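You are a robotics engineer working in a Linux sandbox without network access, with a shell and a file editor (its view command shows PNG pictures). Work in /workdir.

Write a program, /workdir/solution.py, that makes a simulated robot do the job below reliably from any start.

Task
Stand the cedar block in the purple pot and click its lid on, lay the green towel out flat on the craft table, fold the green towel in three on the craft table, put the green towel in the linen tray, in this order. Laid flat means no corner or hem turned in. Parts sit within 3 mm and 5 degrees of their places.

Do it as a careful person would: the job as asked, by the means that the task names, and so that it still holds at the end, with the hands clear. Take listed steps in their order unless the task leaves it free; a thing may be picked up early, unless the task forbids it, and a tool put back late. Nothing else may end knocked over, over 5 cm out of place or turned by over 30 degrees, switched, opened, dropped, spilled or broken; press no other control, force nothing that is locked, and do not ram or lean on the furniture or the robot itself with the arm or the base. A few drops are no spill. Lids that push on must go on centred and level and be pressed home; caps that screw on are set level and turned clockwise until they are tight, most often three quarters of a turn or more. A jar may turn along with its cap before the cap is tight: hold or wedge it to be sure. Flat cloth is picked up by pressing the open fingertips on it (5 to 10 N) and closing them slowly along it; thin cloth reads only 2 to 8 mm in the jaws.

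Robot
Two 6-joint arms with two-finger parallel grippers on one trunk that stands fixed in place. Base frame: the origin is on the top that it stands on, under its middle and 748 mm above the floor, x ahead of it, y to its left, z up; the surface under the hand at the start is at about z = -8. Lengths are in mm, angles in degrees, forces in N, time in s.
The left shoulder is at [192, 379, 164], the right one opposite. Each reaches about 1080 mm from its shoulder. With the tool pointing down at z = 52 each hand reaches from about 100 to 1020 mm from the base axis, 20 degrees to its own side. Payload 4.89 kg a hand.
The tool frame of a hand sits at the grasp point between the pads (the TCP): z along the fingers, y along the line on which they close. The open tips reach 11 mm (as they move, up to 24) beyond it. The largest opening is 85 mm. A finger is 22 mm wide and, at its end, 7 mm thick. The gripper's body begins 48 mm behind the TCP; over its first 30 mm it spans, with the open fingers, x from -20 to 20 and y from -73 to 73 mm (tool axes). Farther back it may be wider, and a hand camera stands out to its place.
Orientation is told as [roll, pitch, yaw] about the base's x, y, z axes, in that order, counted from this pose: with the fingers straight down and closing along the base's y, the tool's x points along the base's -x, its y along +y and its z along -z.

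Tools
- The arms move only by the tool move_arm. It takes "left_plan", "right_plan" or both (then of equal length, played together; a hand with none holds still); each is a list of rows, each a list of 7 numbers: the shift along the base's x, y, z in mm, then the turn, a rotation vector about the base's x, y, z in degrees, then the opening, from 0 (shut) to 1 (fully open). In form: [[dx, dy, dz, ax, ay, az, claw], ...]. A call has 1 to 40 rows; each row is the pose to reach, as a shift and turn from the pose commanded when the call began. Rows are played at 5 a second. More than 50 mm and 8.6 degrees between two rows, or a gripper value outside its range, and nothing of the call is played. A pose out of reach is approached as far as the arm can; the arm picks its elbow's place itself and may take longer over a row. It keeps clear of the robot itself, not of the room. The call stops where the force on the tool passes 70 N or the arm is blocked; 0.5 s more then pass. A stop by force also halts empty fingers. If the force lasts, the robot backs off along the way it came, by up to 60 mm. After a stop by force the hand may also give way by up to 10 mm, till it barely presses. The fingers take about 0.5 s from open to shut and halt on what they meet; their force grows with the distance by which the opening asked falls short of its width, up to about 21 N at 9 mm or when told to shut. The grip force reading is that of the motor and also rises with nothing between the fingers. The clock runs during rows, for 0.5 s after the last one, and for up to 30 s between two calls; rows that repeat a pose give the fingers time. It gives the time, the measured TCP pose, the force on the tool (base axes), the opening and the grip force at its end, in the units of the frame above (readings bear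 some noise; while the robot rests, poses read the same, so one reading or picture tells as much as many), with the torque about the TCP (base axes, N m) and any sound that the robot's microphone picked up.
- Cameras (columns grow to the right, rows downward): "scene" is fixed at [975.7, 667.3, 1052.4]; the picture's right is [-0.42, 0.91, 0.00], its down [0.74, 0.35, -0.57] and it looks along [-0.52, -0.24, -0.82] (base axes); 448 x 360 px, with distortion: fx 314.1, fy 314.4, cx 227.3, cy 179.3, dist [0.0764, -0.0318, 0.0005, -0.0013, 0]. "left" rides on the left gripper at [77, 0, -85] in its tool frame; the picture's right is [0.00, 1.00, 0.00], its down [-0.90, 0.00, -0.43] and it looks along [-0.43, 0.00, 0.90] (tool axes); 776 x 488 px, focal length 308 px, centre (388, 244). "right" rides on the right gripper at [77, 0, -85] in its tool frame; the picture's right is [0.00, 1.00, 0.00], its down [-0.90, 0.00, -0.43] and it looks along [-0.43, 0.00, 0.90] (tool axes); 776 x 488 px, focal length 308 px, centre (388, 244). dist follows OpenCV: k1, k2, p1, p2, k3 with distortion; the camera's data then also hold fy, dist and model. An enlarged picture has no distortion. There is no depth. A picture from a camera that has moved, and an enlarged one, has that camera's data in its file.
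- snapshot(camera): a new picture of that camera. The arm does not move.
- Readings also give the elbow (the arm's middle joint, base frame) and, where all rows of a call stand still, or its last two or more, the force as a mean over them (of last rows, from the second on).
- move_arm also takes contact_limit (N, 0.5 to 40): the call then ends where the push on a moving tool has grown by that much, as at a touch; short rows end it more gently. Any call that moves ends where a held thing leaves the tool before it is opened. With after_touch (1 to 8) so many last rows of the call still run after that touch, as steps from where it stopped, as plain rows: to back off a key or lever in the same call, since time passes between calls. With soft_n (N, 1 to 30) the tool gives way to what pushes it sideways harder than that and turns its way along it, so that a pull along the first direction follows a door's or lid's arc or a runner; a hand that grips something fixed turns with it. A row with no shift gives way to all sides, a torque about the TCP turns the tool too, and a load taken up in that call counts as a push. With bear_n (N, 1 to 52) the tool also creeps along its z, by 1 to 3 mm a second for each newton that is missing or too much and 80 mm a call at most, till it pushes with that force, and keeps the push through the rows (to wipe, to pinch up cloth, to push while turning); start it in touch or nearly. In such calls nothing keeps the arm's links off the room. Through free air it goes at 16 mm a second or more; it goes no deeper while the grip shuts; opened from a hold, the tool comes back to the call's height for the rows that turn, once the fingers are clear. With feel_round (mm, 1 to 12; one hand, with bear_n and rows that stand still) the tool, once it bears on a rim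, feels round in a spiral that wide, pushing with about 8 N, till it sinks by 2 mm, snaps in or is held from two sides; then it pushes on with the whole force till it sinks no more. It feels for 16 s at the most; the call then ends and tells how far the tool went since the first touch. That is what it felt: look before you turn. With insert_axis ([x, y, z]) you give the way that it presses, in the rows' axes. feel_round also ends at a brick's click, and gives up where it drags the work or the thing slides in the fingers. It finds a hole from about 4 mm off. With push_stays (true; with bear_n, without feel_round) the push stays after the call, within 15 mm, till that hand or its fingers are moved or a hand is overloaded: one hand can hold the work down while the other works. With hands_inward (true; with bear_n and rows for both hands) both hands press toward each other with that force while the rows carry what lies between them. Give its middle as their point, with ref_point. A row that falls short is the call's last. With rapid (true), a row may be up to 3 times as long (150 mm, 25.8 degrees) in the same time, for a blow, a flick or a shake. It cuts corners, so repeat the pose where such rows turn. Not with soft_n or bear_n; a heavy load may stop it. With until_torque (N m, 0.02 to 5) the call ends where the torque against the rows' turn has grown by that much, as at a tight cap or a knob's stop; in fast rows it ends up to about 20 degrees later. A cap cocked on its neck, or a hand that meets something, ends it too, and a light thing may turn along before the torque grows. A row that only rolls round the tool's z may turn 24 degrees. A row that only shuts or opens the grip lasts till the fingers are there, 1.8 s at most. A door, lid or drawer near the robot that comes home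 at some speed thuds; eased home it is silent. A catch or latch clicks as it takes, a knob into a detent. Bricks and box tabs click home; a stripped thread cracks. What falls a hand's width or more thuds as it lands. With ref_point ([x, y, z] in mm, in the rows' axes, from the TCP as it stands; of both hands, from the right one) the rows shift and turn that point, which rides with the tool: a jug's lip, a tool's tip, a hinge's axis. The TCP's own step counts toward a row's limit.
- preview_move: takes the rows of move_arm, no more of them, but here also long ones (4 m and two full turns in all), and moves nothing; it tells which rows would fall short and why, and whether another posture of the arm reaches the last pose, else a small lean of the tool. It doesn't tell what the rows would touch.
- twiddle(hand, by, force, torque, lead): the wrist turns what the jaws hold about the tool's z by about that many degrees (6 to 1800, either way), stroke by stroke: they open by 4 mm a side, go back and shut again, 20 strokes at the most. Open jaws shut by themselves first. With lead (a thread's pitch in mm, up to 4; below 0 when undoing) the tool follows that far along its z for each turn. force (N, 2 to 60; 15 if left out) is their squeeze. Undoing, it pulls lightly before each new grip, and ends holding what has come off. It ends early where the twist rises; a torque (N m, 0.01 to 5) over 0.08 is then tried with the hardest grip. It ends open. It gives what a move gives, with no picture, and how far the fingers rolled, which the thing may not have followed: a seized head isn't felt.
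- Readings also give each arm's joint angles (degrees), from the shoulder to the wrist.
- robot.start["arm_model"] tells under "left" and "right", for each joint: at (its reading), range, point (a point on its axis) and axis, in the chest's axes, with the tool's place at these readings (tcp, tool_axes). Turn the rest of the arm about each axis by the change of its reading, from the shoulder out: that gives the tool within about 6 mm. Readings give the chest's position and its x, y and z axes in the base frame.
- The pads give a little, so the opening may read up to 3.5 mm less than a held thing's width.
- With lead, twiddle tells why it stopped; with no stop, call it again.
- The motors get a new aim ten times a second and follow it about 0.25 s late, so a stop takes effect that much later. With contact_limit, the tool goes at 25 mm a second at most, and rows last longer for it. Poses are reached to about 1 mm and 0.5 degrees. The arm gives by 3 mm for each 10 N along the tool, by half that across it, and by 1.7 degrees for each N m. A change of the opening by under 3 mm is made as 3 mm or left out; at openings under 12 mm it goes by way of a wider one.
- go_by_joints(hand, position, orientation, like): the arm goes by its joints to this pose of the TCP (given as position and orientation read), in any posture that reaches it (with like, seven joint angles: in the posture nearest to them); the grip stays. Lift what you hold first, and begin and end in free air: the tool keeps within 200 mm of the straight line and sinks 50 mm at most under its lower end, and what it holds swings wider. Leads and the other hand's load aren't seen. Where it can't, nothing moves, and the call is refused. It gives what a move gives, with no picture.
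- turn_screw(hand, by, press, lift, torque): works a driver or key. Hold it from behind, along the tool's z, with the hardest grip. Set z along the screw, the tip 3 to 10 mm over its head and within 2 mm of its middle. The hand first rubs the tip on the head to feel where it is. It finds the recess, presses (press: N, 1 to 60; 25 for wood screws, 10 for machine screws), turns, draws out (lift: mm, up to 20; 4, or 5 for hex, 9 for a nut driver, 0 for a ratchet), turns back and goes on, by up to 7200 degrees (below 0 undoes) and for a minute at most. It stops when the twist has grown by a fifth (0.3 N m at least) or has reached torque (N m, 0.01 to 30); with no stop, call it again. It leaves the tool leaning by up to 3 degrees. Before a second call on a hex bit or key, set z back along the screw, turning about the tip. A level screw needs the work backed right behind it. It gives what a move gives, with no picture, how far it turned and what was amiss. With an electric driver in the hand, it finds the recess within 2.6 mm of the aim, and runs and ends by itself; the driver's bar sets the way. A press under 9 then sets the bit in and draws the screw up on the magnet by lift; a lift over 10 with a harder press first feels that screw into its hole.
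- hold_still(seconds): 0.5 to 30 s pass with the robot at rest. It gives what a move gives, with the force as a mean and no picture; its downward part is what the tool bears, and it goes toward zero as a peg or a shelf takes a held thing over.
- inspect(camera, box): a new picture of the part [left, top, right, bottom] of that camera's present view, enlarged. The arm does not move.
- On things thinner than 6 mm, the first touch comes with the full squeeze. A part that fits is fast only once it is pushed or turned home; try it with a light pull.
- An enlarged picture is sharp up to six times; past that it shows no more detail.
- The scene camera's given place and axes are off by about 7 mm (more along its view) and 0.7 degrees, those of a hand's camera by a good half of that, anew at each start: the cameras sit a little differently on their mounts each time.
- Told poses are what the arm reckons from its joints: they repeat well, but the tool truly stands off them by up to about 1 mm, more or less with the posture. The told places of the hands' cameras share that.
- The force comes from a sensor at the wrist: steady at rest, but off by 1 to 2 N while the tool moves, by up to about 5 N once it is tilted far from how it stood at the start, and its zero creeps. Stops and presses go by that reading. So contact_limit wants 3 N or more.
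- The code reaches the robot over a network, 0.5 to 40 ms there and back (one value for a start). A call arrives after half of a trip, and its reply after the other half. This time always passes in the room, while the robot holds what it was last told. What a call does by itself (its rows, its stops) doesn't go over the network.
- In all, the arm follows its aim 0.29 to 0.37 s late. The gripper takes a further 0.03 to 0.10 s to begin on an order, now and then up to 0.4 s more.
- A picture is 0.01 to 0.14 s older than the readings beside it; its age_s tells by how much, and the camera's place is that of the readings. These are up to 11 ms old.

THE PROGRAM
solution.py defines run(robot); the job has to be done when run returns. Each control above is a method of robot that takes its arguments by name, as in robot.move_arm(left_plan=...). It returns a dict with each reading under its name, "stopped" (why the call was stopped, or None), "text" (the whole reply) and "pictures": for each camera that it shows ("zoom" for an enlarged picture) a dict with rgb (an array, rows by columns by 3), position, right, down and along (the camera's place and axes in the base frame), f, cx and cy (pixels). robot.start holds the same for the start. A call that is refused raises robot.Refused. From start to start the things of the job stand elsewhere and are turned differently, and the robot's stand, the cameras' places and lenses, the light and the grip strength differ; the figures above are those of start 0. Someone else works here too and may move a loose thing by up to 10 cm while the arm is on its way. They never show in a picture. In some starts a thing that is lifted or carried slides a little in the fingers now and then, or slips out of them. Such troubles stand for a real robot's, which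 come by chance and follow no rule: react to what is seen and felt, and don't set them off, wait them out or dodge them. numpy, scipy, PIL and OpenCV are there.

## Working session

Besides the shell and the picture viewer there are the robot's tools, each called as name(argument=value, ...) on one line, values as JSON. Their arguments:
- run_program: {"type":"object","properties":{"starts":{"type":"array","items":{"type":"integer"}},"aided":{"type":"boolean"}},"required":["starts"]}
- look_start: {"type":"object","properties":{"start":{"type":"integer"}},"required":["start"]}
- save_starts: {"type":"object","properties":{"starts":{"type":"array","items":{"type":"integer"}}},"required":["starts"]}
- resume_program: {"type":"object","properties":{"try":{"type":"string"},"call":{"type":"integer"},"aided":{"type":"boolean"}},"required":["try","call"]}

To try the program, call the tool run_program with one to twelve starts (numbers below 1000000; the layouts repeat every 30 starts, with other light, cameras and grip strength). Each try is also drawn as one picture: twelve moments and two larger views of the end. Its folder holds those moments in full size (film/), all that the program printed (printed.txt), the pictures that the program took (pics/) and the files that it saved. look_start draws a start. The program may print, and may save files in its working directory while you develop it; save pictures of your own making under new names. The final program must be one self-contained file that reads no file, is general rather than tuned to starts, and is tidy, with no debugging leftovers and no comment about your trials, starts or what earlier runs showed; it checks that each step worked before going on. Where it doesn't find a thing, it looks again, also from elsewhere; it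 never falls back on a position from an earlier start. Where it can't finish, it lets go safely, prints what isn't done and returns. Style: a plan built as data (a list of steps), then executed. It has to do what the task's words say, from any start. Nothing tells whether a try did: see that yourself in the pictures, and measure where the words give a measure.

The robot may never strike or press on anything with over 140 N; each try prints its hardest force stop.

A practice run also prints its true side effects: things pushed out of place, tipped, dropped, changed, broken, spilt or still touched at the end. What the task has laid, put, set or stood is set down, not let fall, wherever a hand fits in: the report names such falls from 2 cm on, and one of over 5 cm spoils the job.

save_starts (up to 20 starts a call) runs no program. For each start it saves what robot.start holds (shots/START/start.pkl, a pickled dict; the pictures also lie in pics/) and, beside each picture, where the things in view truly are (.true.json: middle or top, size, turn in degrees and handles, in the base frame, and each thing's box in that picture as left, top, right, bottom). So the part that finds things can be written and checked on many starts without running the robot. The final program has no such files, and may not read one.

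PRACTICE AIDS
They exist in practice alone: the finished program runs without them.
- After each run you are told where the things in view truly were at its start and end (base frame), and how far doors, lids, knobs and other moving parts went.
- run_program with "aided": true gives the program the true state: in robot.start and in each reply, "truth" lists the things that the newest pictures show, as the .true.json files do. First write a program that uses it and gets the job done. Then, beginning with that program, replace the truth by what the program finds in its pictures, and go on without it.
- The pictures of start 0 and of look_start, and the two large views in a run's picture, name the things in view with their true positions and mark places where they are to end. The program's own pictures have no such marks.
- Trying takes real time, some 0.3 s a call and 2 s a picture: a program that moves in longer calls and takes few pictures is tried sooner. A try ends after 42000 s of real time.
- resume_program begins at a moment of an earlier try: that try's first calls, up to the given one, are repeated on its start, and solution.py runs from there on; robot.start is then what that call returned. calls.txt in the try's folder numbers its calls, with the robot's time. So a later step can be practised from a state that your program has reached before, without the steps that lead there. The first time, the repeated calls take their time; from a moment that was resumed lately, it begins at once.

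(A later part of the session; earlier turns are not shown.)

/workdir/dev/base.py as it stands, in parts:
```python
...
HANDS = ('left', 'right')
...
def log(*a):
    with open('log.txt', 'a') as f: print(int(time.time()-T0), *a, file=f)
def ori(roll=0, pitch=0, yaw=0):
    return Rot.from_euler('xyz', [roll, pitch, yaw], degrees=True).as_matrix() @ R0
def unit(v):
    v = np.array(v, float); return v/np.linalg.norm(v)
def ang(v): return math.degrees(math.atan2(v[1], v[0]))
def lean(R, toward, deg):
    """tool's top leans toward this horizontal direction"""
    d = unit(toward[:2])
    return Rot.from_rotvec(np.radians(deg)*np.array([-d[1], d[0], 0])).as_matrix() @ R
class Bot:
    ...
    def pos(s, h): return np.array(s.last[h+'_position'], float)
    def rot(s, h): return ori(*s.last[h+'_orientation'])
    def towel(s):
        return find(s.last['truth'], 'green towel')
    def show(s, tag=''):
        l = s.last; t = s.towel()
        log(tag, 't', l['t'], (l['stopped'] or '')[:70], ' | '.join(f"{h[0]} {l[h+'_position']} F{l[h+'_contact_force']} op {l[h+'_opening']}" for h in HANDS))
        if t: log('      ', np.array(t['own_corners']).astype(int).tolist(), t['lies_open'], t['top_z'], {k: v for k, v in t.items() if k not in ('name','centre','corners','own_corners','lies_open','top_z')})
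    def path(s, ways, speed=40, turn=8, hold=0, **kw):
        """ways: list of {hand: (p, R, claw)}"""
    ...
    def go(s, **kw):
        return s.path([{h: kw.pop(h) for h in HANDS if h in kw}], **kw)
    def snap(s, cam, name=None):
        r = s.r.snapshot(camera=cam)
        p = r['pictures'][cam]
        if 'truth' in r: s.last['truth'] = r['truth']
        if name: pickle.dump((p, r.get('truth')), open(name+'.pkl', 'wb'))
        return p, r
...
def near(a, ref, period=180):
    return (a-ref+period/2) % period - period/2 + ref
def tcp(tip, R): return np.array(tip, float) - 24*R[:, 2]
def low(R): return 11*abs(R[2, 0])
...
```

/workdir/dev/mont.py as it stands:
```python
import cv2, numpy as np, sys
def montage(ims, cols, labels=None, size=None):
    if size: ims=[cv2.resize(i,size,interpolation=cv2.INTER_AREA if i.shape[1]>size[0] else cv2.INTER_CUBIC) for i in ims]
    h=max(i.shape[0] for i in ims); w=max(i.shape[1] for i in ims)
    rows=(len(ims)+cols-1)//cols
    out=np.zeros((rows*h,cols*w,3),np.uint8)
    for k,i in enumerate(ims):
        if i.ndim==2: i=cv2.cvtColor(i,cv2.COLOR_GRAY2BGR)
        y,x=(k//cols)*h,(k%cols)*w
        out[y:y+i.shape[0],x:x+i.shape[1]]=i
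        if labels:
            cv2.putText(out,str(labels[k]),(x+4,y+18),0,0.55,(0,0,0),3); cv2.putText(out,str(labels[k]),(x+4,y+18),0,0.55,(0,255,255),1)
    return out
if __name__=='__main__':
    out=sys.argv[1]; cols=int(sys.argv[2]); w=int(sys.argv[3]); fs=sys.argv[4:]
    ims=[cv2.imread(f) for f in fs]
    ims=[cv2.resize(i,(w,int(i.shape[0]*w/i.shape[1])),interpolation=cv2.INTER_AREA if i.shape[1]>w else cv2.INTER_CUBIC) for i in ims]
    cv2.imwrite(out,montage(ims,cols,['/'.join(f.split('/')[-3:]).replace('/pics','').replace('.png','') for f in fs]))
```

View /workdir/view/a.png

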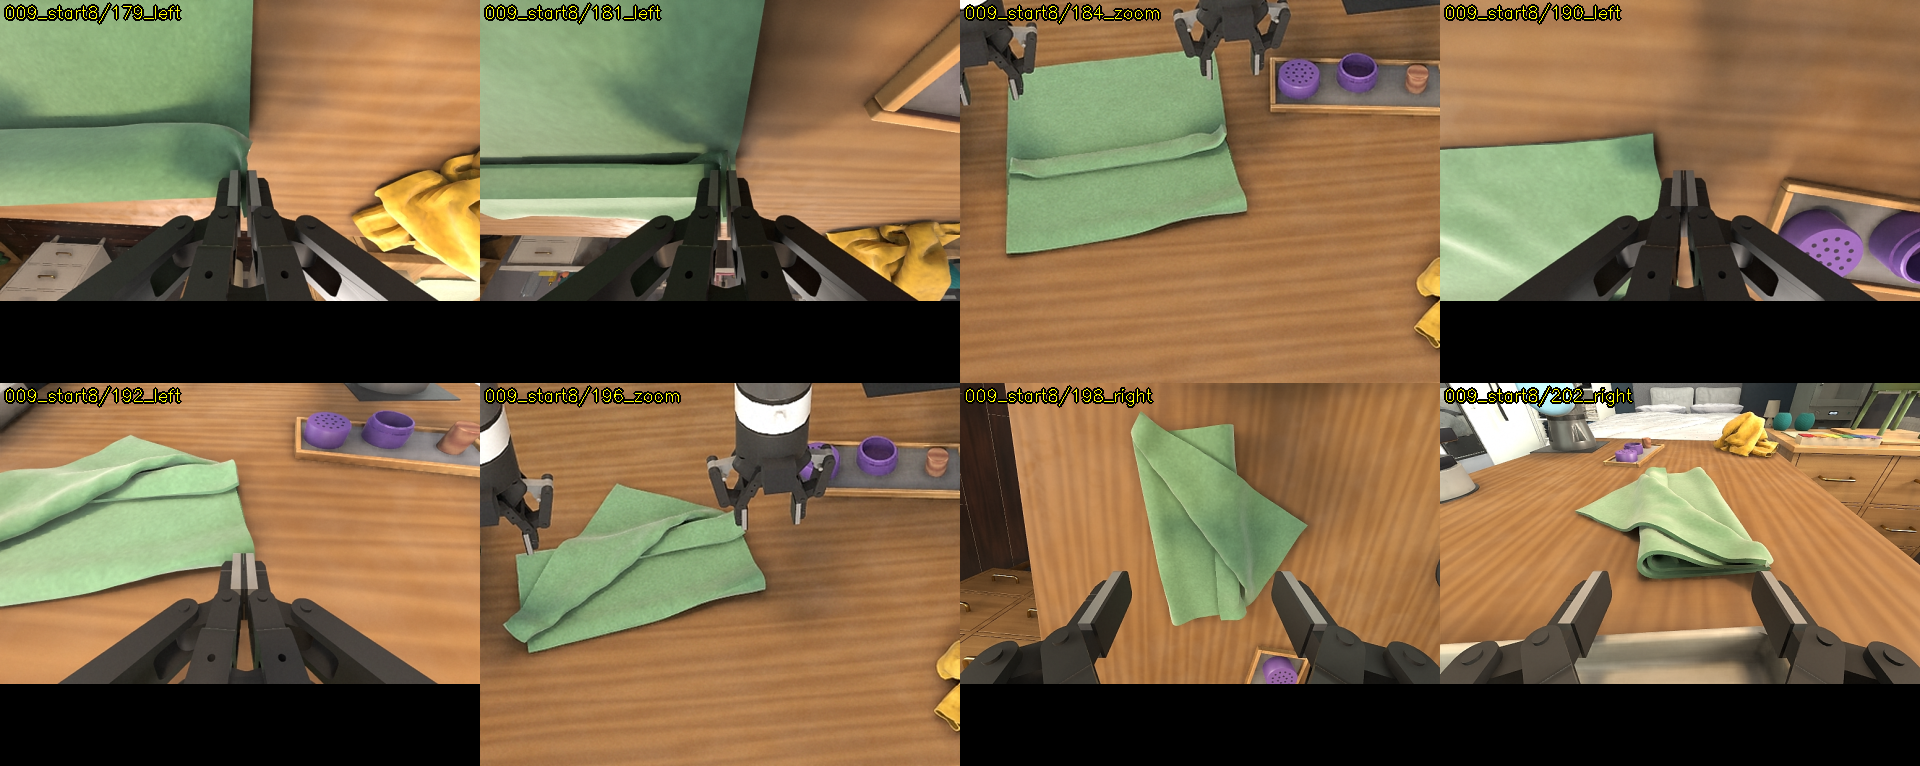

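```bash
cd /workdir; cat >> dev/base.py <<'EOF'
def pinch3(b, tg, zt, op=48, n=10, force=7):
    """tg: hand: (anchor xy of the inner finger, R, inward unit xy)"""
    def at(z): return {h: (tcp([*(g-d*op/2), z+low(R)], R), R, op/85) for h, (g, R, d) in tg.items()}
    b.path([at(zt+45), at(zt+9), at(zt+2)])
    b.last = b.r.move_arm(**{h+'_plan': [[0,0,0,0,0,0,op/85]]*3+[[*map(float, d*op/2*(i+1)/n),0,0,0,0,op/85*(1-(i+1)/n)] for i in list(range(n))+[n-1]] for h, (g, R, d) in tg.items()}, bear_n=force)
    for h in tg: b.claw[h] = 0
    b.show('pinch')
def rot2(v, a):
    a = math.radians(a); return np.array([v[0]*math.cos(a)-v[1]*math.sin(a), v[0]*math.sin(a)+v[1]*math.cos(a)])
def fold2(b, L, R, n, dist, zt, ztop, phi, inx, iny, l0, l1, rel, back, twist=0, h=95, sweep=20, tilt=4, slack=3):
    e = unit(L-R); side = {'left': -e, 'right': e}; C = {'left': L, 'right': R}
    d = {k: math.cos(math.radians(phi))*n+math.sin(math.radians(phi))*side[k] for k in HANDS}
    sg = {k: np.sign(n[0]*side[k][1]-n[1]*side[k][0]) for k in HANDS}
    yaw = {k: near(ang(d[k])+90, -30 if k == 'left' else 30) for k in HANDS}
    Rt = lambda k, a, tw=0: lean(lean(ori(0,0,yaw[k]+sg[k]*tw), -d[k], tilt), n, a)
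    g = {k: C[k]+inx*n+iny*side[k] for k in HANDS}
    pinch3(b, {k: (g[k], Rt(k, l0), d[k]) for k in HANDS}, zt)
    def w(s, z, a, tw, c=None, out=0): return {k: (tcp([*(v+s*n+(slack-out)*side[k]), z+low(Rt(k,a,tw))], Rt(k,a,tw)), Rt(k,a,tw), c) for k, v in g.items()}
    D = dist-inx-back
    ways = []
    for u in np.linspace(0, 1, 13)[1:]:
        ways.append(w(D*(1-math.cos(math.pi*u))/2, zt+h*math.sin(math.pi*u)+u*(ztop+rel-zt), l0+(l1-l0)*min(1, u*1.5), twist*u))
    b.path(ways, speed=25); b.show('down'); b.r.inspect(camera='scene', box=[130, 150, 300, 300])
    b.path([w(D, ztop+rel, l1, twist, 0.3)]); b.show('open')
    b.path([w(D+sweep, ztop+rel+5, l1, twist, 0.3, 10), w(D+sweep, ztop+90, l1, twist, 0.3, 10), w(D, ztop+130, 0, 0, 0.6, 10)], speed=25); b.show('free')
    b.r.inspect(camera='scene', box=[130, 150, 300, 300])
EOF
cat > dev/p6.py <<'EOF'
def run(robot):
    b = Bot(robot); zt = -1; y0 = -45
    b.go(left=([500, 150, 200], ori(), .6), right=([500, -200, 200], ori(), .6)); b.snap('scene')
    oc = np.array(b.towel()['own_corners'])[:, :2]
    n = unit(oc[2]+oc[3]-oc[0]-oc[1])
    fold2(b, oc[0], oc[1], n, 318, zt, zt+5, **V1)
    oc = np.array(b.towel()['own_corners'])[:, :2]
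    fold2(b, oc[3], oc[2], -n, 318, zt, zt+15, **V2)
EOF
cat > dev/last.sh <<'EOF'
cd /workdir; d=$(ls -d runs/* | tail -1); sed -E 's/ F\[/F[/g; s/\.[0-9],/,/g; s/\.[0-9]\]/]/g' $d/log.txt | cut -c1-200 ; python3 dev/mont.py view/a.png ${2:-4} ${3:-400} $(ls $d/pics/*.png | tail -n ${1:-4}); tail -1 $d/calls.txt; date
EOF
(cat dev/base.py dev/p6.py; echo "V1=dict(phi=90,inx=12,iny=35,l0=-45,l1=30,rel=30,back=25); V2=dict(phi=0,inx=35,iny=14,l0=0,l1=45,rel=20,back=35)") > solution.py
```

```text
(no output)
```

resume_program(try="008_start8", call=149, aided=true)

```text
start 8: the program ran to its end; ended at 167 s after 16 calls; force stops 0; side effects: none; picture: runs/010_start8/film.png
truly, at the start (base frame, mm): moth guard pot middle [301.0, 300.0, 18.0], turned 160.0 degrees; cedar block middle [331.0, 378.0, 20.0], turned -101.0 degrees; vented lid middle [300.0, 216.0, 16.0], turned -101.0 degrees; green towel middle [379.0, 53.0, 21.0], its own corners [[302.0, 38.0, 1.0], [323.0, -43.0, 1.0], [424.0, -93.0, 27.0], [554.0, 159.0, 14.0]], 34% lying open; craft table top [330.0, -20.0, -1.0], turned -96.0 degrees; linen top [335.0, -395.0, 5.0], turned -86.0 degrees; little grey board middle [316.0, 300.0, 4.0], turned -101.0 degrees; linen tray middle [335.0, -395.0, 16.0], turned -86.0 degrees; small yellow t-shirt middle [664.0, 385.0, 30.0], its own corners (two of the hem, then the upper outer ends) [[585.0, 389.0, 0.0], [657.0, 389.0, 0.0], [702.0, 282.0, 0.0], [618.0, 467.0, 0.0]], the middle of its top edge [745.0, 353.0, 4.0], 21% lying open; sock organiser middle [543.0, -44.0, -112.0], turned -96.0 degrees; beige project tray middle [543.0, -44.0, -128.0], turned -96.0 degrees
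truly, at the end (base frame, mm): moth guard pot middle [301.0, 300.0, 18.0], turned 160.0 degrees; cedar block middle [331.0, 378.0, 20.0], turned -101.0 degrees; vented lid middle [300.0, 216.0, 16.0], turned -101.0 degrees; green towel middle [447.0, -44.0, 11.0], its own corners [[396.0, 98.0, 22.0], [398.0, -158.0, 28.0], [517.0, -189.0, 25.0], [517.0, 102.0, 27.0]], 32% lying open; craft table top [330.0, -20.0, -1.0], turned -96.0 degrees; linen top [335.0, -395.0, 5.0], turned -86.0 degrees; linen tray middle [335.0, -395.0, 16.0], turned -86.0 degrees; little grey board middle [316.0, 300.0, 4.0], turned -101.0 degrees; sock organiser middle [543.0, -44.0, -112.0], turned -96.0 degrees; blue sock roll middle [685.0, 117.0, -107.0], turned 57.0 degrees; beige project tray middle [543.0, -44.0, -128.0], turned -96.0 degrees; pink sock roll middle [694.0, 201.0, -107.0], turned 104.0 degrees; small yellow t-shirt middle [664.0, 385.0, 30.0], its own corners (two of the hem, then the upper outer ends) [[585.0, 389.0, 0.0], [657.0, 389.0, 0.0], [702.0, 282.0, 0.0], [618.0, 467.0, 0.0]], the middle of its top edge [745.0, 353.0, 4.0], 21% lying open; white sock roll middle [703.0, 286.0, -107.0], turned 151.0 degrees; green project tray middle [543.0, -44.0, -254.0], turned -96.0 degrees
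truly, parts that move: bead organiser red lid turns from 0 (shut) to 110 (open) degrees: -0 at the start, -0 to -0 on the way, -0 at the end; bead organiser orange lid turns from 0 (shut) to 110 (open) degrees: -0 at the start, -0 to -0 on the way, -0 at the end; bead organiser yellow lid turns from 0 (shut) to 110 (open) degrees: -0 at the start, -0 to -0 on the way, -0 at the end
```

```bash
bash /workdir/dev/last.sh
```

```text
20 pinch t 141.6  l [695, 67, 26]F[-0, 3, 10] op 4.8 | r [693, -158, 25]F[2, -3, 7] op 4.8
20        [[693, 68, 0], [687, -158, 2], [205, -186, 6], [213, 109, 1]] 0.96 25.0 {}
43 down t 146.7  l [388, 67, 56]F[0, 0, 0] op 4.8 | r [384, -150, 57]F[-0, 0, 0] op 4.4
43        [[413, 68, 47], [405, -150, 46], [205, -186, 6], [213, 109, 1]] 0.65 51.0 {}
49 open t 148.2  l [388, 68, 59]F[1, -0, -0] op 25.6 | r [386, -150, 60]F[-0, 0, 0] op 25.6
49        [[411, 78, 51], [407, -159, 48], [205, -186, 6], [213, 109, 1]] 0.65 59.0 {}
55 free t 150.4  l [399, 77, 158]F[-0, 0, -0] op 50.8 | r [396, -160, 157]F[0, 0, -0] op 51.6
55        [[355, 97, 10], [365, -165, 23], [205, -186, 6], [213, 109, 1]] 0.66 38.0 {}
76 pinch t 157.9  l [247, 94, 25]F[-2, 0, 7] op 4.4 | r [239, -172, 25]F[-1, -0, 6] op 4.4
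76        [[353, 97, 11], [363, -165, 23], [240, -182, 6], [247, 105, 2]] 0.61 37.0 {}
102 down t 162.9  l [510, 88, 49]F[0, 0, 0] op 4.4 | r [503, -173, 50]F[1, -1, 0] op 4.4
102        [[401, 97, 23], [405, -160, 30], [490, -183, 37], [495, 99, 33]] 0.32 45.0 {}
107 open t 164.4  l [511, 88, 51]F[0, 0, 0] op 25.6 | r [504, -172, 52]F[1, -0, 0] op 25.2
107        [[396, 98, 22], [399, -159, 28], [485, -182, 45], [501, 96, 46]] 0.32 46.0 {}
112 free t 167.1  l [493, 98, 168]F[-0, 0, 0] op 51.6 | r [485, -183, 168]F[0, 0, -0] op 51.6
112        [[396, 98, 22], [398, -158, 28], [517, -189, 25], [517, 102, 27]] 0.32 40.0 {}
165 167.1 s inspect
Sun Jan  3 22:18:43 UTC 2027
```

View /workdir/view/a.png

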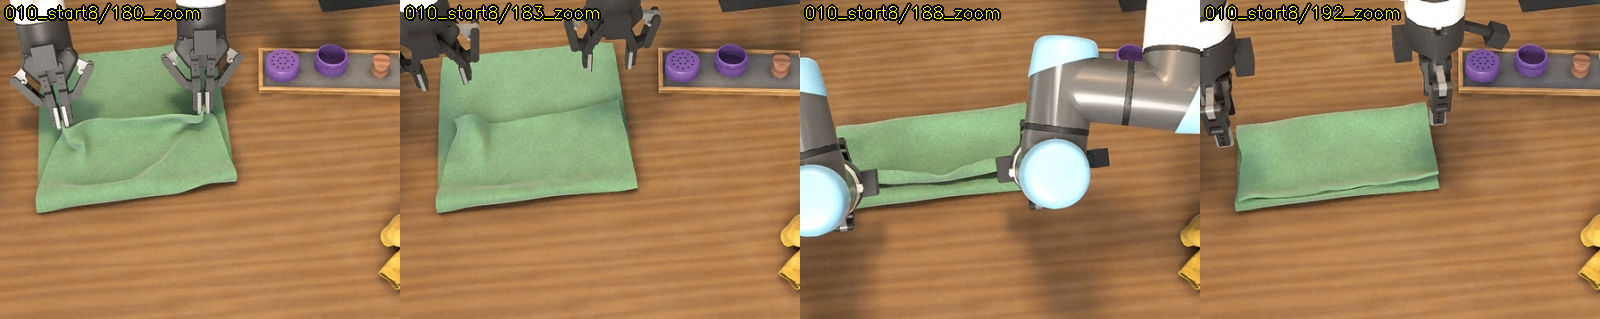

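```bash
cd /workdir; cat > dev/p7.py <<'EOF'
def run(robot):
    b = Bot(robot); zt = -1
    b.go(left=([450, 250, 250], ori(), .6), right=([450, -200, 150], ori(), .6))
    tray = np.array([335., -395]); u = rot2([1, 0], 4)
    c = np.array([443., -43]); Z = lambda: robot.inspect(camera='scene', box=[0, 100, 250, 300])
    if MODE == 1:
        d = np.array([0., 1]); R = lean(ori(0,0,0), -d, 10)
        pinch3(b, {'right': (np.array([443., -190+42]), R, d)}, zt+5, op=62, n=12, force=9); Z()
        Rt = lambda yaw, a: lean(ori(0,0,yaw), rot2(-d, yaw), a)
        w = lambda p, z, yaw, a, cl=None: {'right': (tcp([*p, z], Rt(yaw, a)), Rt(yaw, a), cl)}
        b.path([w([443,-130], 80, 0, 10), w([443, 60], 290, 0, 10), w([443, 60], 330, 0, 10)], speed=20); b.show('up'); Z()
        b.path([w(tray+20*u, 330, 94, 30), w(tray-150*u, 320, 94, 45)], speed=20, turn=5); b.show('over'); Z()
        b.path([w(tray-140*u, 265, 94, 45), w(tray+50*u, 70, 94, 45), w(tray+110*u, 22, 94, 25)], speed=15); b.show('down'); Z()
        b.path([w(tray+120*u, 22, 94, 20, 0.5), w(tray+125*u, 100, 94, 20, 0.5)]); b.show('free')
    else:
        d = np.array([-1., 0]); R = lean(ori(0,0,90), -d, 10)
        pinch3(b, {'right': (np.array([533.-52, -43]), R, d)}, zt+5, op=72, n=12, force=9); Z()
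        Rt = lambda yaw, a: lean(ori(0,0,90+yaw), rot2(-d, yaw), a)
        w = lambda p, z, yaw, a, cl=None: {'right': (tcp([*p, z], Rt(yaw, a)), Rt(yaw, a), cl)}
        v = rot2(u, -90)
        b.path([w([470,-43], 60, 0, 10), w([400, -43], 180, 0, 10), w([400, -43], 240, 0, 10)], speed=20); b.show('up'); Z()
        b.path([w(tray-70*v, 240, -86, 10)], speed=20, turn=5); b.show('over'); Z()
        b.path([w(tray-70*v, 160, -86, 10), w(tray+20*v, 60, -86, 20), w(tray+45*v, 22, -86, 20)], speed=15); b.show('down'); Z()
        b.path([w(tray+55*v, 22, -86, 15, 0.5), w(tray+60*v, 100, -86, 15, 0.5)]); b.show('free')
    b.go(right=([*(tray+[0,30]), 220], ori(0, 10, 90), 1)); b.snap('right'); Z(); b.show('end')
EOF
(cat dev/base.py dev/p7.py; echo "MODE=1") > solution.py
```

```text
(no output)
```

resume_program(try="010_start8", call=164, aided=true)

```text
start 8: the program ran to its end; ended at 197 s after 14 calls; force stops 0; side effects: none; picture: runs/011_start8/film.png
truly, at the start (base frame, mm): moth guard pot middle [301.0, 300.0, 18.0], turned 160.0 degrees; cedar block middle [331.0, 378.0, 20.0], turned -101.0 degrees; vented lid middle [300.0, 216.0, 16.0], turned -101.0 degrees; green towel middle [379.0, 53.0, 21.0], its own corners [[302.0, 38.0, 1.0], [323.0, -43.0, 1.0], [424.0, -93.0, 27.0], [554.0, 159.0, 14.0]], 34% lying open; craft table top [330.0, -20.0, -1.0], turned -96.0 degrees; linen top [335.0, -395.0, 5.0], turned -86.0 degrees; little grey board middle [316.0, 300.0, 4.0], turned -101.0 degrees; linen tray middle [335.0, -395.0, 16.0], turned -86.0 degrees; small yellow t-shirt middle [664.0, 385.0, 30.0], its own corners (two of the hem, then the upper outer ends) [[585.0, 389.0, 0.0], [657.0, 389.0, 0.0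], [702.0, 282.0, 0.0], [618.0, 467.0, 0.0]], the middle of its top edge [745.0, 353.0, 4.0], 21% lying open; sock organiser middle [543.0, -44.0, -112.0], turned -96.0 degrees; beige project tray middle [543.0, -44.0, -128.0], turned -96.0 degrees
truly, at the end (base frame, mm): moth guard pot middle [301.0, 300.0, 18.0], turned 160.0 degrees; cedar block middle [331.0, 378.0, 20.0], turned -101.0 degrees; vented lid middle [300.0, 216.0, 16.0], turned -101.0 degrees; green towel middle [321.0, -392.0, 16.0], its own corners [[164.0, -449.0, 14.0], [434.0, -445.0, 13.0], [473.0, -315.0, 23.0], [185.0, -309.0, 37.0]], 35% lying open; craft table top [330.0, -20.0, -1.0], turned -96.0 degrees; linen top [335.0, -395.0, 5.0], turned -86.0 degrees; linen tray middle [335.0, -395.0, 16.0], turned -86.0 degrees; little grey board middle [316.0, 300.0, 4.0], turned -101.0 degrees; small yellow t-shirt middle [664.0, 385.0, 30.0], its own corners (two of the hem, then the upper outer ends) [[585.0, 389.0, 0.0], [657.0, 389.0, 0.0], [702.0, 282.0, 0.0], [618.0, 467.0, 0.0]], the middle of its top edge [745.0, 353.0, 4.0], 21% lying open; pink sock roll middle [694.0, 201.0, -107.0], turned 104.0 degrees; white sock roll middle [703.0, 286.0, -107.0], turned 151.0 degrees; blue sock roll middle [685.0, 117.0, -107.0], turned 57.0 degrees
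truly, parts that move: bead organiser red lid turns from 0 (shut) to 110 (open) degrees: -0 at the start, -0 to -0 on the way, -0 at the end; bead organiser orange lid turns from 0 (shut) to 110 (open) degrees: -0 at the start, -0 to -0 on the way, -0 at the end; bead organiser yellow lid turns from 0 (shut) to 110 (open) degrees: -0 at the start, -0 to -0 on the way, -0 at the end
```

```bash
bash /workdir/dev/last.sh 6 3 450; cd /workdir; cp view/a.png view/b.png; (cat dev/base.py dev/p7.py; echo "MODE=2") > solution.py
```

```text
139 pinch t 175.4  l [450, 250, 250]F[-0, 0, -0] op 51.6 | r [443, -152, 29]F[1, -2, 8] op 13.2
139        [[396, 96, 22], [396, -146, 14], [501, -176, 46], [516, 101, 26]] 0.3 46.0 {}
159 up t 180.3  l [450, 250, 250]F[-0, 0, -0] op 51.6 | r [442, 56, 350]F[1, 0, -0] op 12.0
159        [[389, 94, 45], [389, 44, 309], [505, 37, 360], [515, 93, 71]] 0.09 362.0 {}
187 over t 187.3  l [450, 250, 250]F[0, 0, 0] op 51.6 | r [202, -404, 337]F[1, -0, 0] op 8.4
187        [[165, -456, 32], [201, -455, 290], [218, -339, 343], [164, -325, 73]] 0.08 349.0 {}
220 down t 193.6  l [450, 250, 250]F[-0, 0, 0] op 51.6 | r [454, -386, 44]F[-0, -0, 1] op 8.0
220        [[164, -449, 14], [434, -444, 13], [470, -320, 48], [185, -309, 36]] 0.33 54.0 {}
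226 free t 194.9  l [450, 250, 250]F[0, 0, 0] op 51.6 | r [468, -385, 122]F[0, -0, 0] op 43.2
226        [[164, -449, 14], [434, -445, 13], [473, -315, 23], [185, -309, 37]] 0.35 37.0 {}
228 end t 196.8  l [450, 249, 250]F[-0, 0, -0] op 51.6 | r [334, -365, 219]F[-0, 0, 0] op 85.2
228        [[164, -449, 14], [434, -445, 13], [473, -315, 23], [185, -309, 37]] 0.35 37.0 {}
178 196.8 s inspect
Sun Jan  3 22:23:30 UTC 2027
```

resume_program(try="010_start8", call=164, aided=true)

```text
start 8: the program ran to its end; ended at 194 s after 14 calls; force stops 0; side effects: none; picture: runs/012_start8/film.png
truly, at the start (base frame, mm): moth guard pot middle [301.0, 300.0, 18.0], turned 160.0 degrees; cedar block middle [331.0, 378.0, 20.0], turned -101.0 degrees; vented lid middle [300.0, 216.0, 16.0], turned -101.0 degrees; green towel middle [379.0, 53.0, 21.0], its own corners [[302.0, 38.0, 1.0], [323.0, -43.0, 1.0], [424.0, -93.0, 27.0], [554.0, 159.0, 14.0]], 34% lying open; craft table top [330.0, -20.0, -1.0], turned -96.0 degrees; linen top [335.0, -395.0, 5.0], turned -86.0 degrees; little grey board middle [316.0, 300.0, 4.0], turned -101.0 degrees; linen tray middle [335.0, -395.0, 16.0], turned -86.0 degrees; small yellow t-shirt middle [664.0, 385.0, 30.0], its own corners (two of the hem, then the upper outer ends) [[585.0, 389.0, 0.0], [657.0, 389.0, 0.0], [702.0, 282.0, 0.0], [618.0, 467.0, 0.0]], the middle of its top edge [745.0, 353.0, 4.0], 21% lying open; sock organiser middle [543.0, -44.0, -112.0], turned -96.0 degrees; beige project tray middle [543.0, -44.0, -128.0], turned -96.0 degrees
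truly, at the end (base frame, mm): moth guard pot middle [301.0, 300.0, 18.0], turned 160.0 degrees; cedar block middle [331.0, 378.0, 20.0], turned -101.0 degrees; vented lid middle [300.0, 216.0, 16.0], turned -101.0 degrees; green towel middle [333.0, -379.0, 27.0], its own corners [[449.0, -322.0, 23.0], [261.0, -321.0, 15.0], [208.0, -454.0, 7.0], [422.0, -438.0, 22.0]], 24% lying open; craft table top [330.0, -20.0, -1.0], turned -96.0 degrees; linen top [335.0, -395.0, 5.0], turned -86.0 degrees; linen tray middle [335.0, -395.0, 16.0], turned -86.0 degrees; little grey board middle [316.0, 300.0, 4.0], turned -101.0 degrees; small yellow t-shirt middle [664.0, 385.0, 30.0], its own corners (two of the hem, then the upper outer ends) [[585.0, 389.0, 0.0], [657.0, 389.0, 0.0], [702.0, 282.0, 0.0], [618.0, 467.0, 0.0]], the middle of its top edge [745.0, 353.0, 4.0], 21% lying open; pink sock roll middle [694.0, 201.0, -107.0], turned 104.0 degrees; white sock roll middle [703.0, 286.0, -107.0], turned 151.0 degrees; blue sock roll middle [685.0, 117.0, -107.0], turned 57.0 degrees
```

```bash
bash /workdir/dev/last.sh 6 3 450
```

```text
31 pinch t 177.4  l [449, 249, 249]F[0, 0, 0] op 51.6 | r [486, -42, 29]F[3, -0, 7] op 8.4
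31        [[398, 98, 23], [397, -159, 27], [518, -183, 25], [513, 91, 32]] 0.3 43.0 {}
50 up t 180.7  l [450, 249, 249]F[0, -0, 0] op 51.6 | r [401, -43, 260]F[0, 0, -1] op 8.0
50        [[404, 78, 122], [380, -114, 98], [473, -134, 191], [475, 8, 187]] 0.15 270.0 {}
76 over t 184.9  l [450, 249, 249]F[0, 0, 0] op 51.6 | r [329, -329, 262]F[1, 0, -0] op 8.0
76        [[438, -309, 101], [271, -306, 98], [239, -401, 192], [400, -392, 184]] 0.14 271.0 {}
107 down t 189.6  l [449, 249, 249]F[-0, 0, 0] op 51.6 | r [339, -448, 46]F[3, 2, 6] op 8.4
107        [[443, -325, 27], [268, -326, 22], [207, -455, 7], [421, -442, 24]] 0.23 79.0 {}
113 free t 190.9  l [449, 249, 249]F[0, 0, 0] op 51.6 | r [339, -461, 122]F[1, -0, -0] op 42.4
113        [[449, -322, 23], [261, -321, 15], [208, -454, 7], [422, -438, 22]] 0.24 71.0 {}
117 end t 193.9  l [450, 249, 249]F[0, 0, 0] op 51.6 | r [335, -364, 220]F[-1, -0, 0] op 85.2
117        [[449, -322, 23], [261, -321, 15], [208, -454, 7], [422, -438, 22]] 0.24 71.0 {}
178 194.0 s inspect
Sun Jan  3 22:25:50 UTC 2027
```

View /workdir/view/b.png

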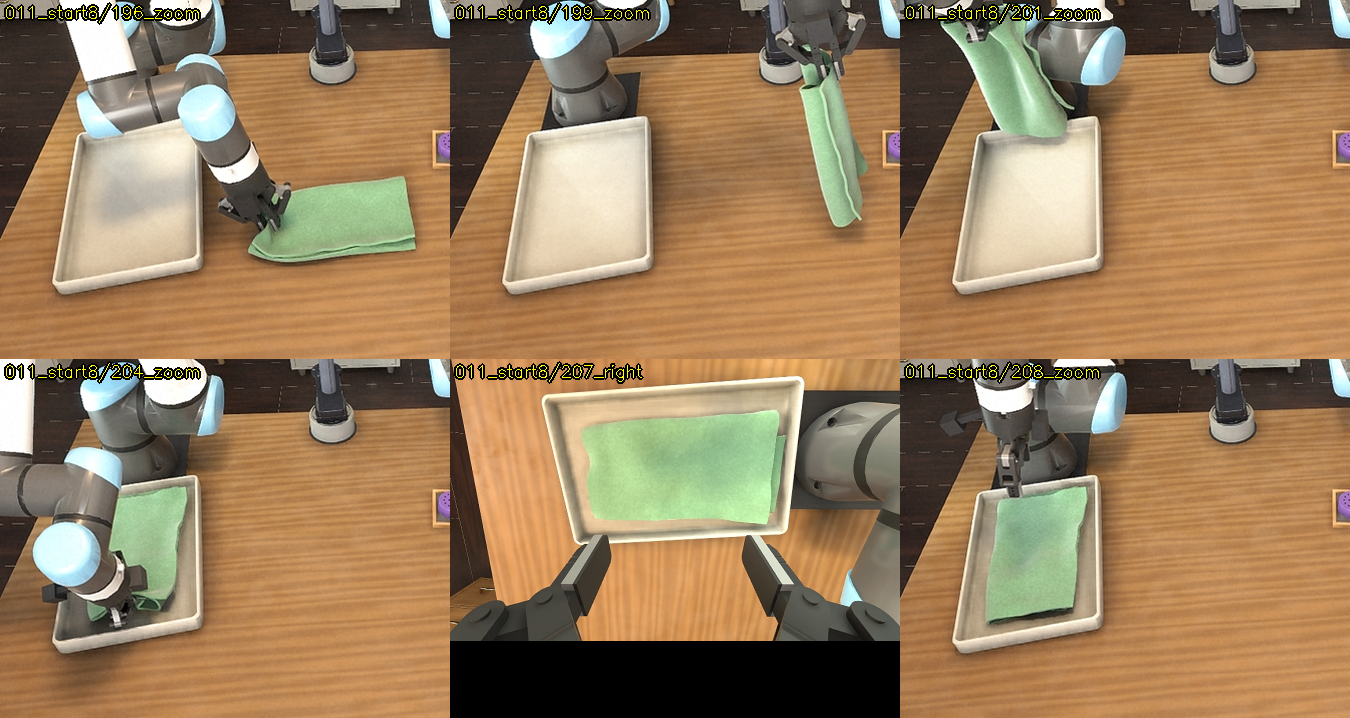

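View /workdir/view/a.png

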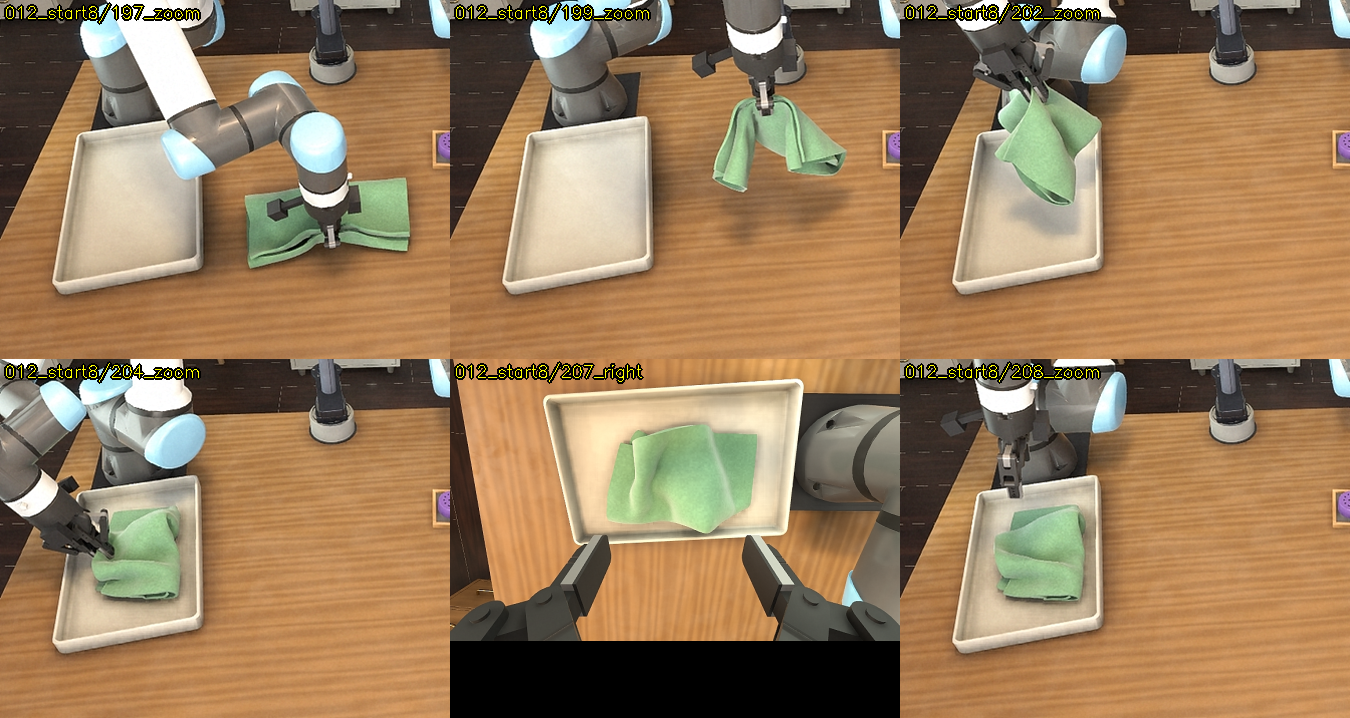

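```bash
cd /workdir; cat > dev/p8.py <<'EOF'
def run(robot):
    b = Bot(robot); K = {}; shots = []
    def upd():
        for t in b.last['truth']:
            if t['name'] in ('moth guard pot','cedar block','vented lid','linen tray','green towel','small yellow t-shirt','little grey board'):
                if t['name'] in K and np.linalg.norm(np.array(t['centre'])-K[t['name']]['centre']) > 1.5: log('   moved', t['name'], K[t['name']]['centre'], t['centre'], t.get('tilt'), 'tcp', b.pos('left'))
            K[t['name']] = t
    def S(tag, cam='left'):
        p, r = b.snap(cam); upd(); log(tag, b.last['t'], b.pos('left'), b.last['left_opening'], b.last['left_contact_force'])
        q = dict(p); q['rgb'] = cv2.imencode('.png', p['rgb'])[1]
        shots.append((tag, q, dict(K), b.pos(cam), b.rot(cam)))
    P = lambda n: np.array(K[n]['centre'][:2]+[K[n]['foot_top_z'][1]])
    upd()
    b.path([{h: ([*b.pos(h)[:2], 330], None, 1) for h in HANDS}, {'left': ([430, 260, 400], ori(0,20,0), 1), 'right': ([430, -330, 400], ori(0,20,0), 1)}], speed=48); S('oL1'); S('oR1', 'right')
    b.go(left=([560, 200, 400], ori(0,0,0), 1), right=([560, -270, 400], ori(0,0,0), 1)); S('oL2'); S('oR2', 'right')
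    zt = K['linen tray']['foot_top_z'][0]
    lid = P('vented lid'); pot = P('moth guard pot')
    for i, (yaw, pitch, dist, off) in enumerate([(-90, 25, 150, 0), (-90, 0, 80, 0), (0, 0, 170, 40), (0, 35, 80, 0), (90, 0, 80, 0), (90, 25, 150, 0)]):
        R = ori(0, pitch, yaw); b.go(left=(lid-dist*R[:,2]-(off+25)*R[:,0], R, 1), hold=1); S(f'c{i}')
    b.go(left=([pot[0]+110, pot[1]+40, 40], ori(0,0,90), 0)); b.go(left=([pot[0]+110, pot[1]+40, 0], None, 0), speed=2, contact_limit=4); log('touch', b.pos('left')[2]-zt, b.last['left_contact_force'])
    b.go(left=(b.pos('left')+[0,0,80], None, 1))
    R = ori(0,0,90); B = 'cedar block'
    b.go(left=(P(B)+[0,0,70]-77*R[:,0], R, 1), hold=1); S('bn')
    b.go(left=(P(B)+[0,0,40], R, 0.8), hold=1); S('bh')
    b.go(left=(P(B)+[0,0,40], R, 0.7)); b.go(left=(P(B)+[0,0,12], R, 0.7), speed=10); S('bd')
    b.go(left=(None, None, 0.2), hold=1); S('bg')
    b.go(left=(b.pos('left')+[0,0,33], None, None), speed=15); S('bl')
    pot = P('moth guard pot'); z = b.pos('left')[2]
    b.go(left=([*pot[:2], z], None, None), speed=20, hold=1); S('bo')
    b.go(left=(P('moth guard pot')+[0,0,20], None, None), speed=3, contact_limit=4); S('bi')
    b.go(left=(b.pos('left')+[0,0,1.5], None, None)); b.go(left=(None, None, 0.5)); b.go(left=(b.pos('left')+[0,0,35], None, 1), hold=1); S('bp')
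    b.go(left=(P('moth guard pot')+[0,0,75]-77*R[:,0], R, 1), hold=1); S('pn')
    B = 'vented lid'
    b.go(left=(P(B)+[0,0,60], R, 1), hold=1); S('lh')
    b.go(left=(P(B)+[0,0,40], R, 1)); b.go(left=(P(B)+[0,0,7], R, 1), speed=10)
    b.go(left=(None, None, 0.5), hold=1); S('lg')
    b.go(left=(b.pos('left')+[0,0,40], None, None), speed=15); S('ll')
    pot = P('moth guard pot'); z = b.pos('left')[2]
    b.go(left=([*pot[:2], z], None, None), speed=20, hold=1); S('lo')
    b.go(left=([*pot[:2], z-35], None, None), speed=2, contact_limit=5); S('li')
    b.go(left=(None, None, 0.9)); b.go(left=(b.pos('left')+[0,0,30], None, None)); b.go(left=(None, None, 0.0))
    b.go(left=(b.pos('left')-[0,0,30], None, None), speed=2, contact_limit=4); log('top', b.pos('left'))
    for f in (15, 30, 48):
        b.go(left=(None, None, None), hold=6, bear_n=f); log('press', f, b.pos('left'), b.last['left_contact_force'], [k for k in b.last if not k.startswith(('left', 'right'))])
    b.go(left=(b.pos('left')+[0,0,50], None, None)); b.go(left=(None, None, 1)); S('end')
    pickle.dump(shots, open('shots.pkl', 'wb'))
EOF
cat dev/base.py dev/p8.py > solution.py
```

```text
(no output)
```

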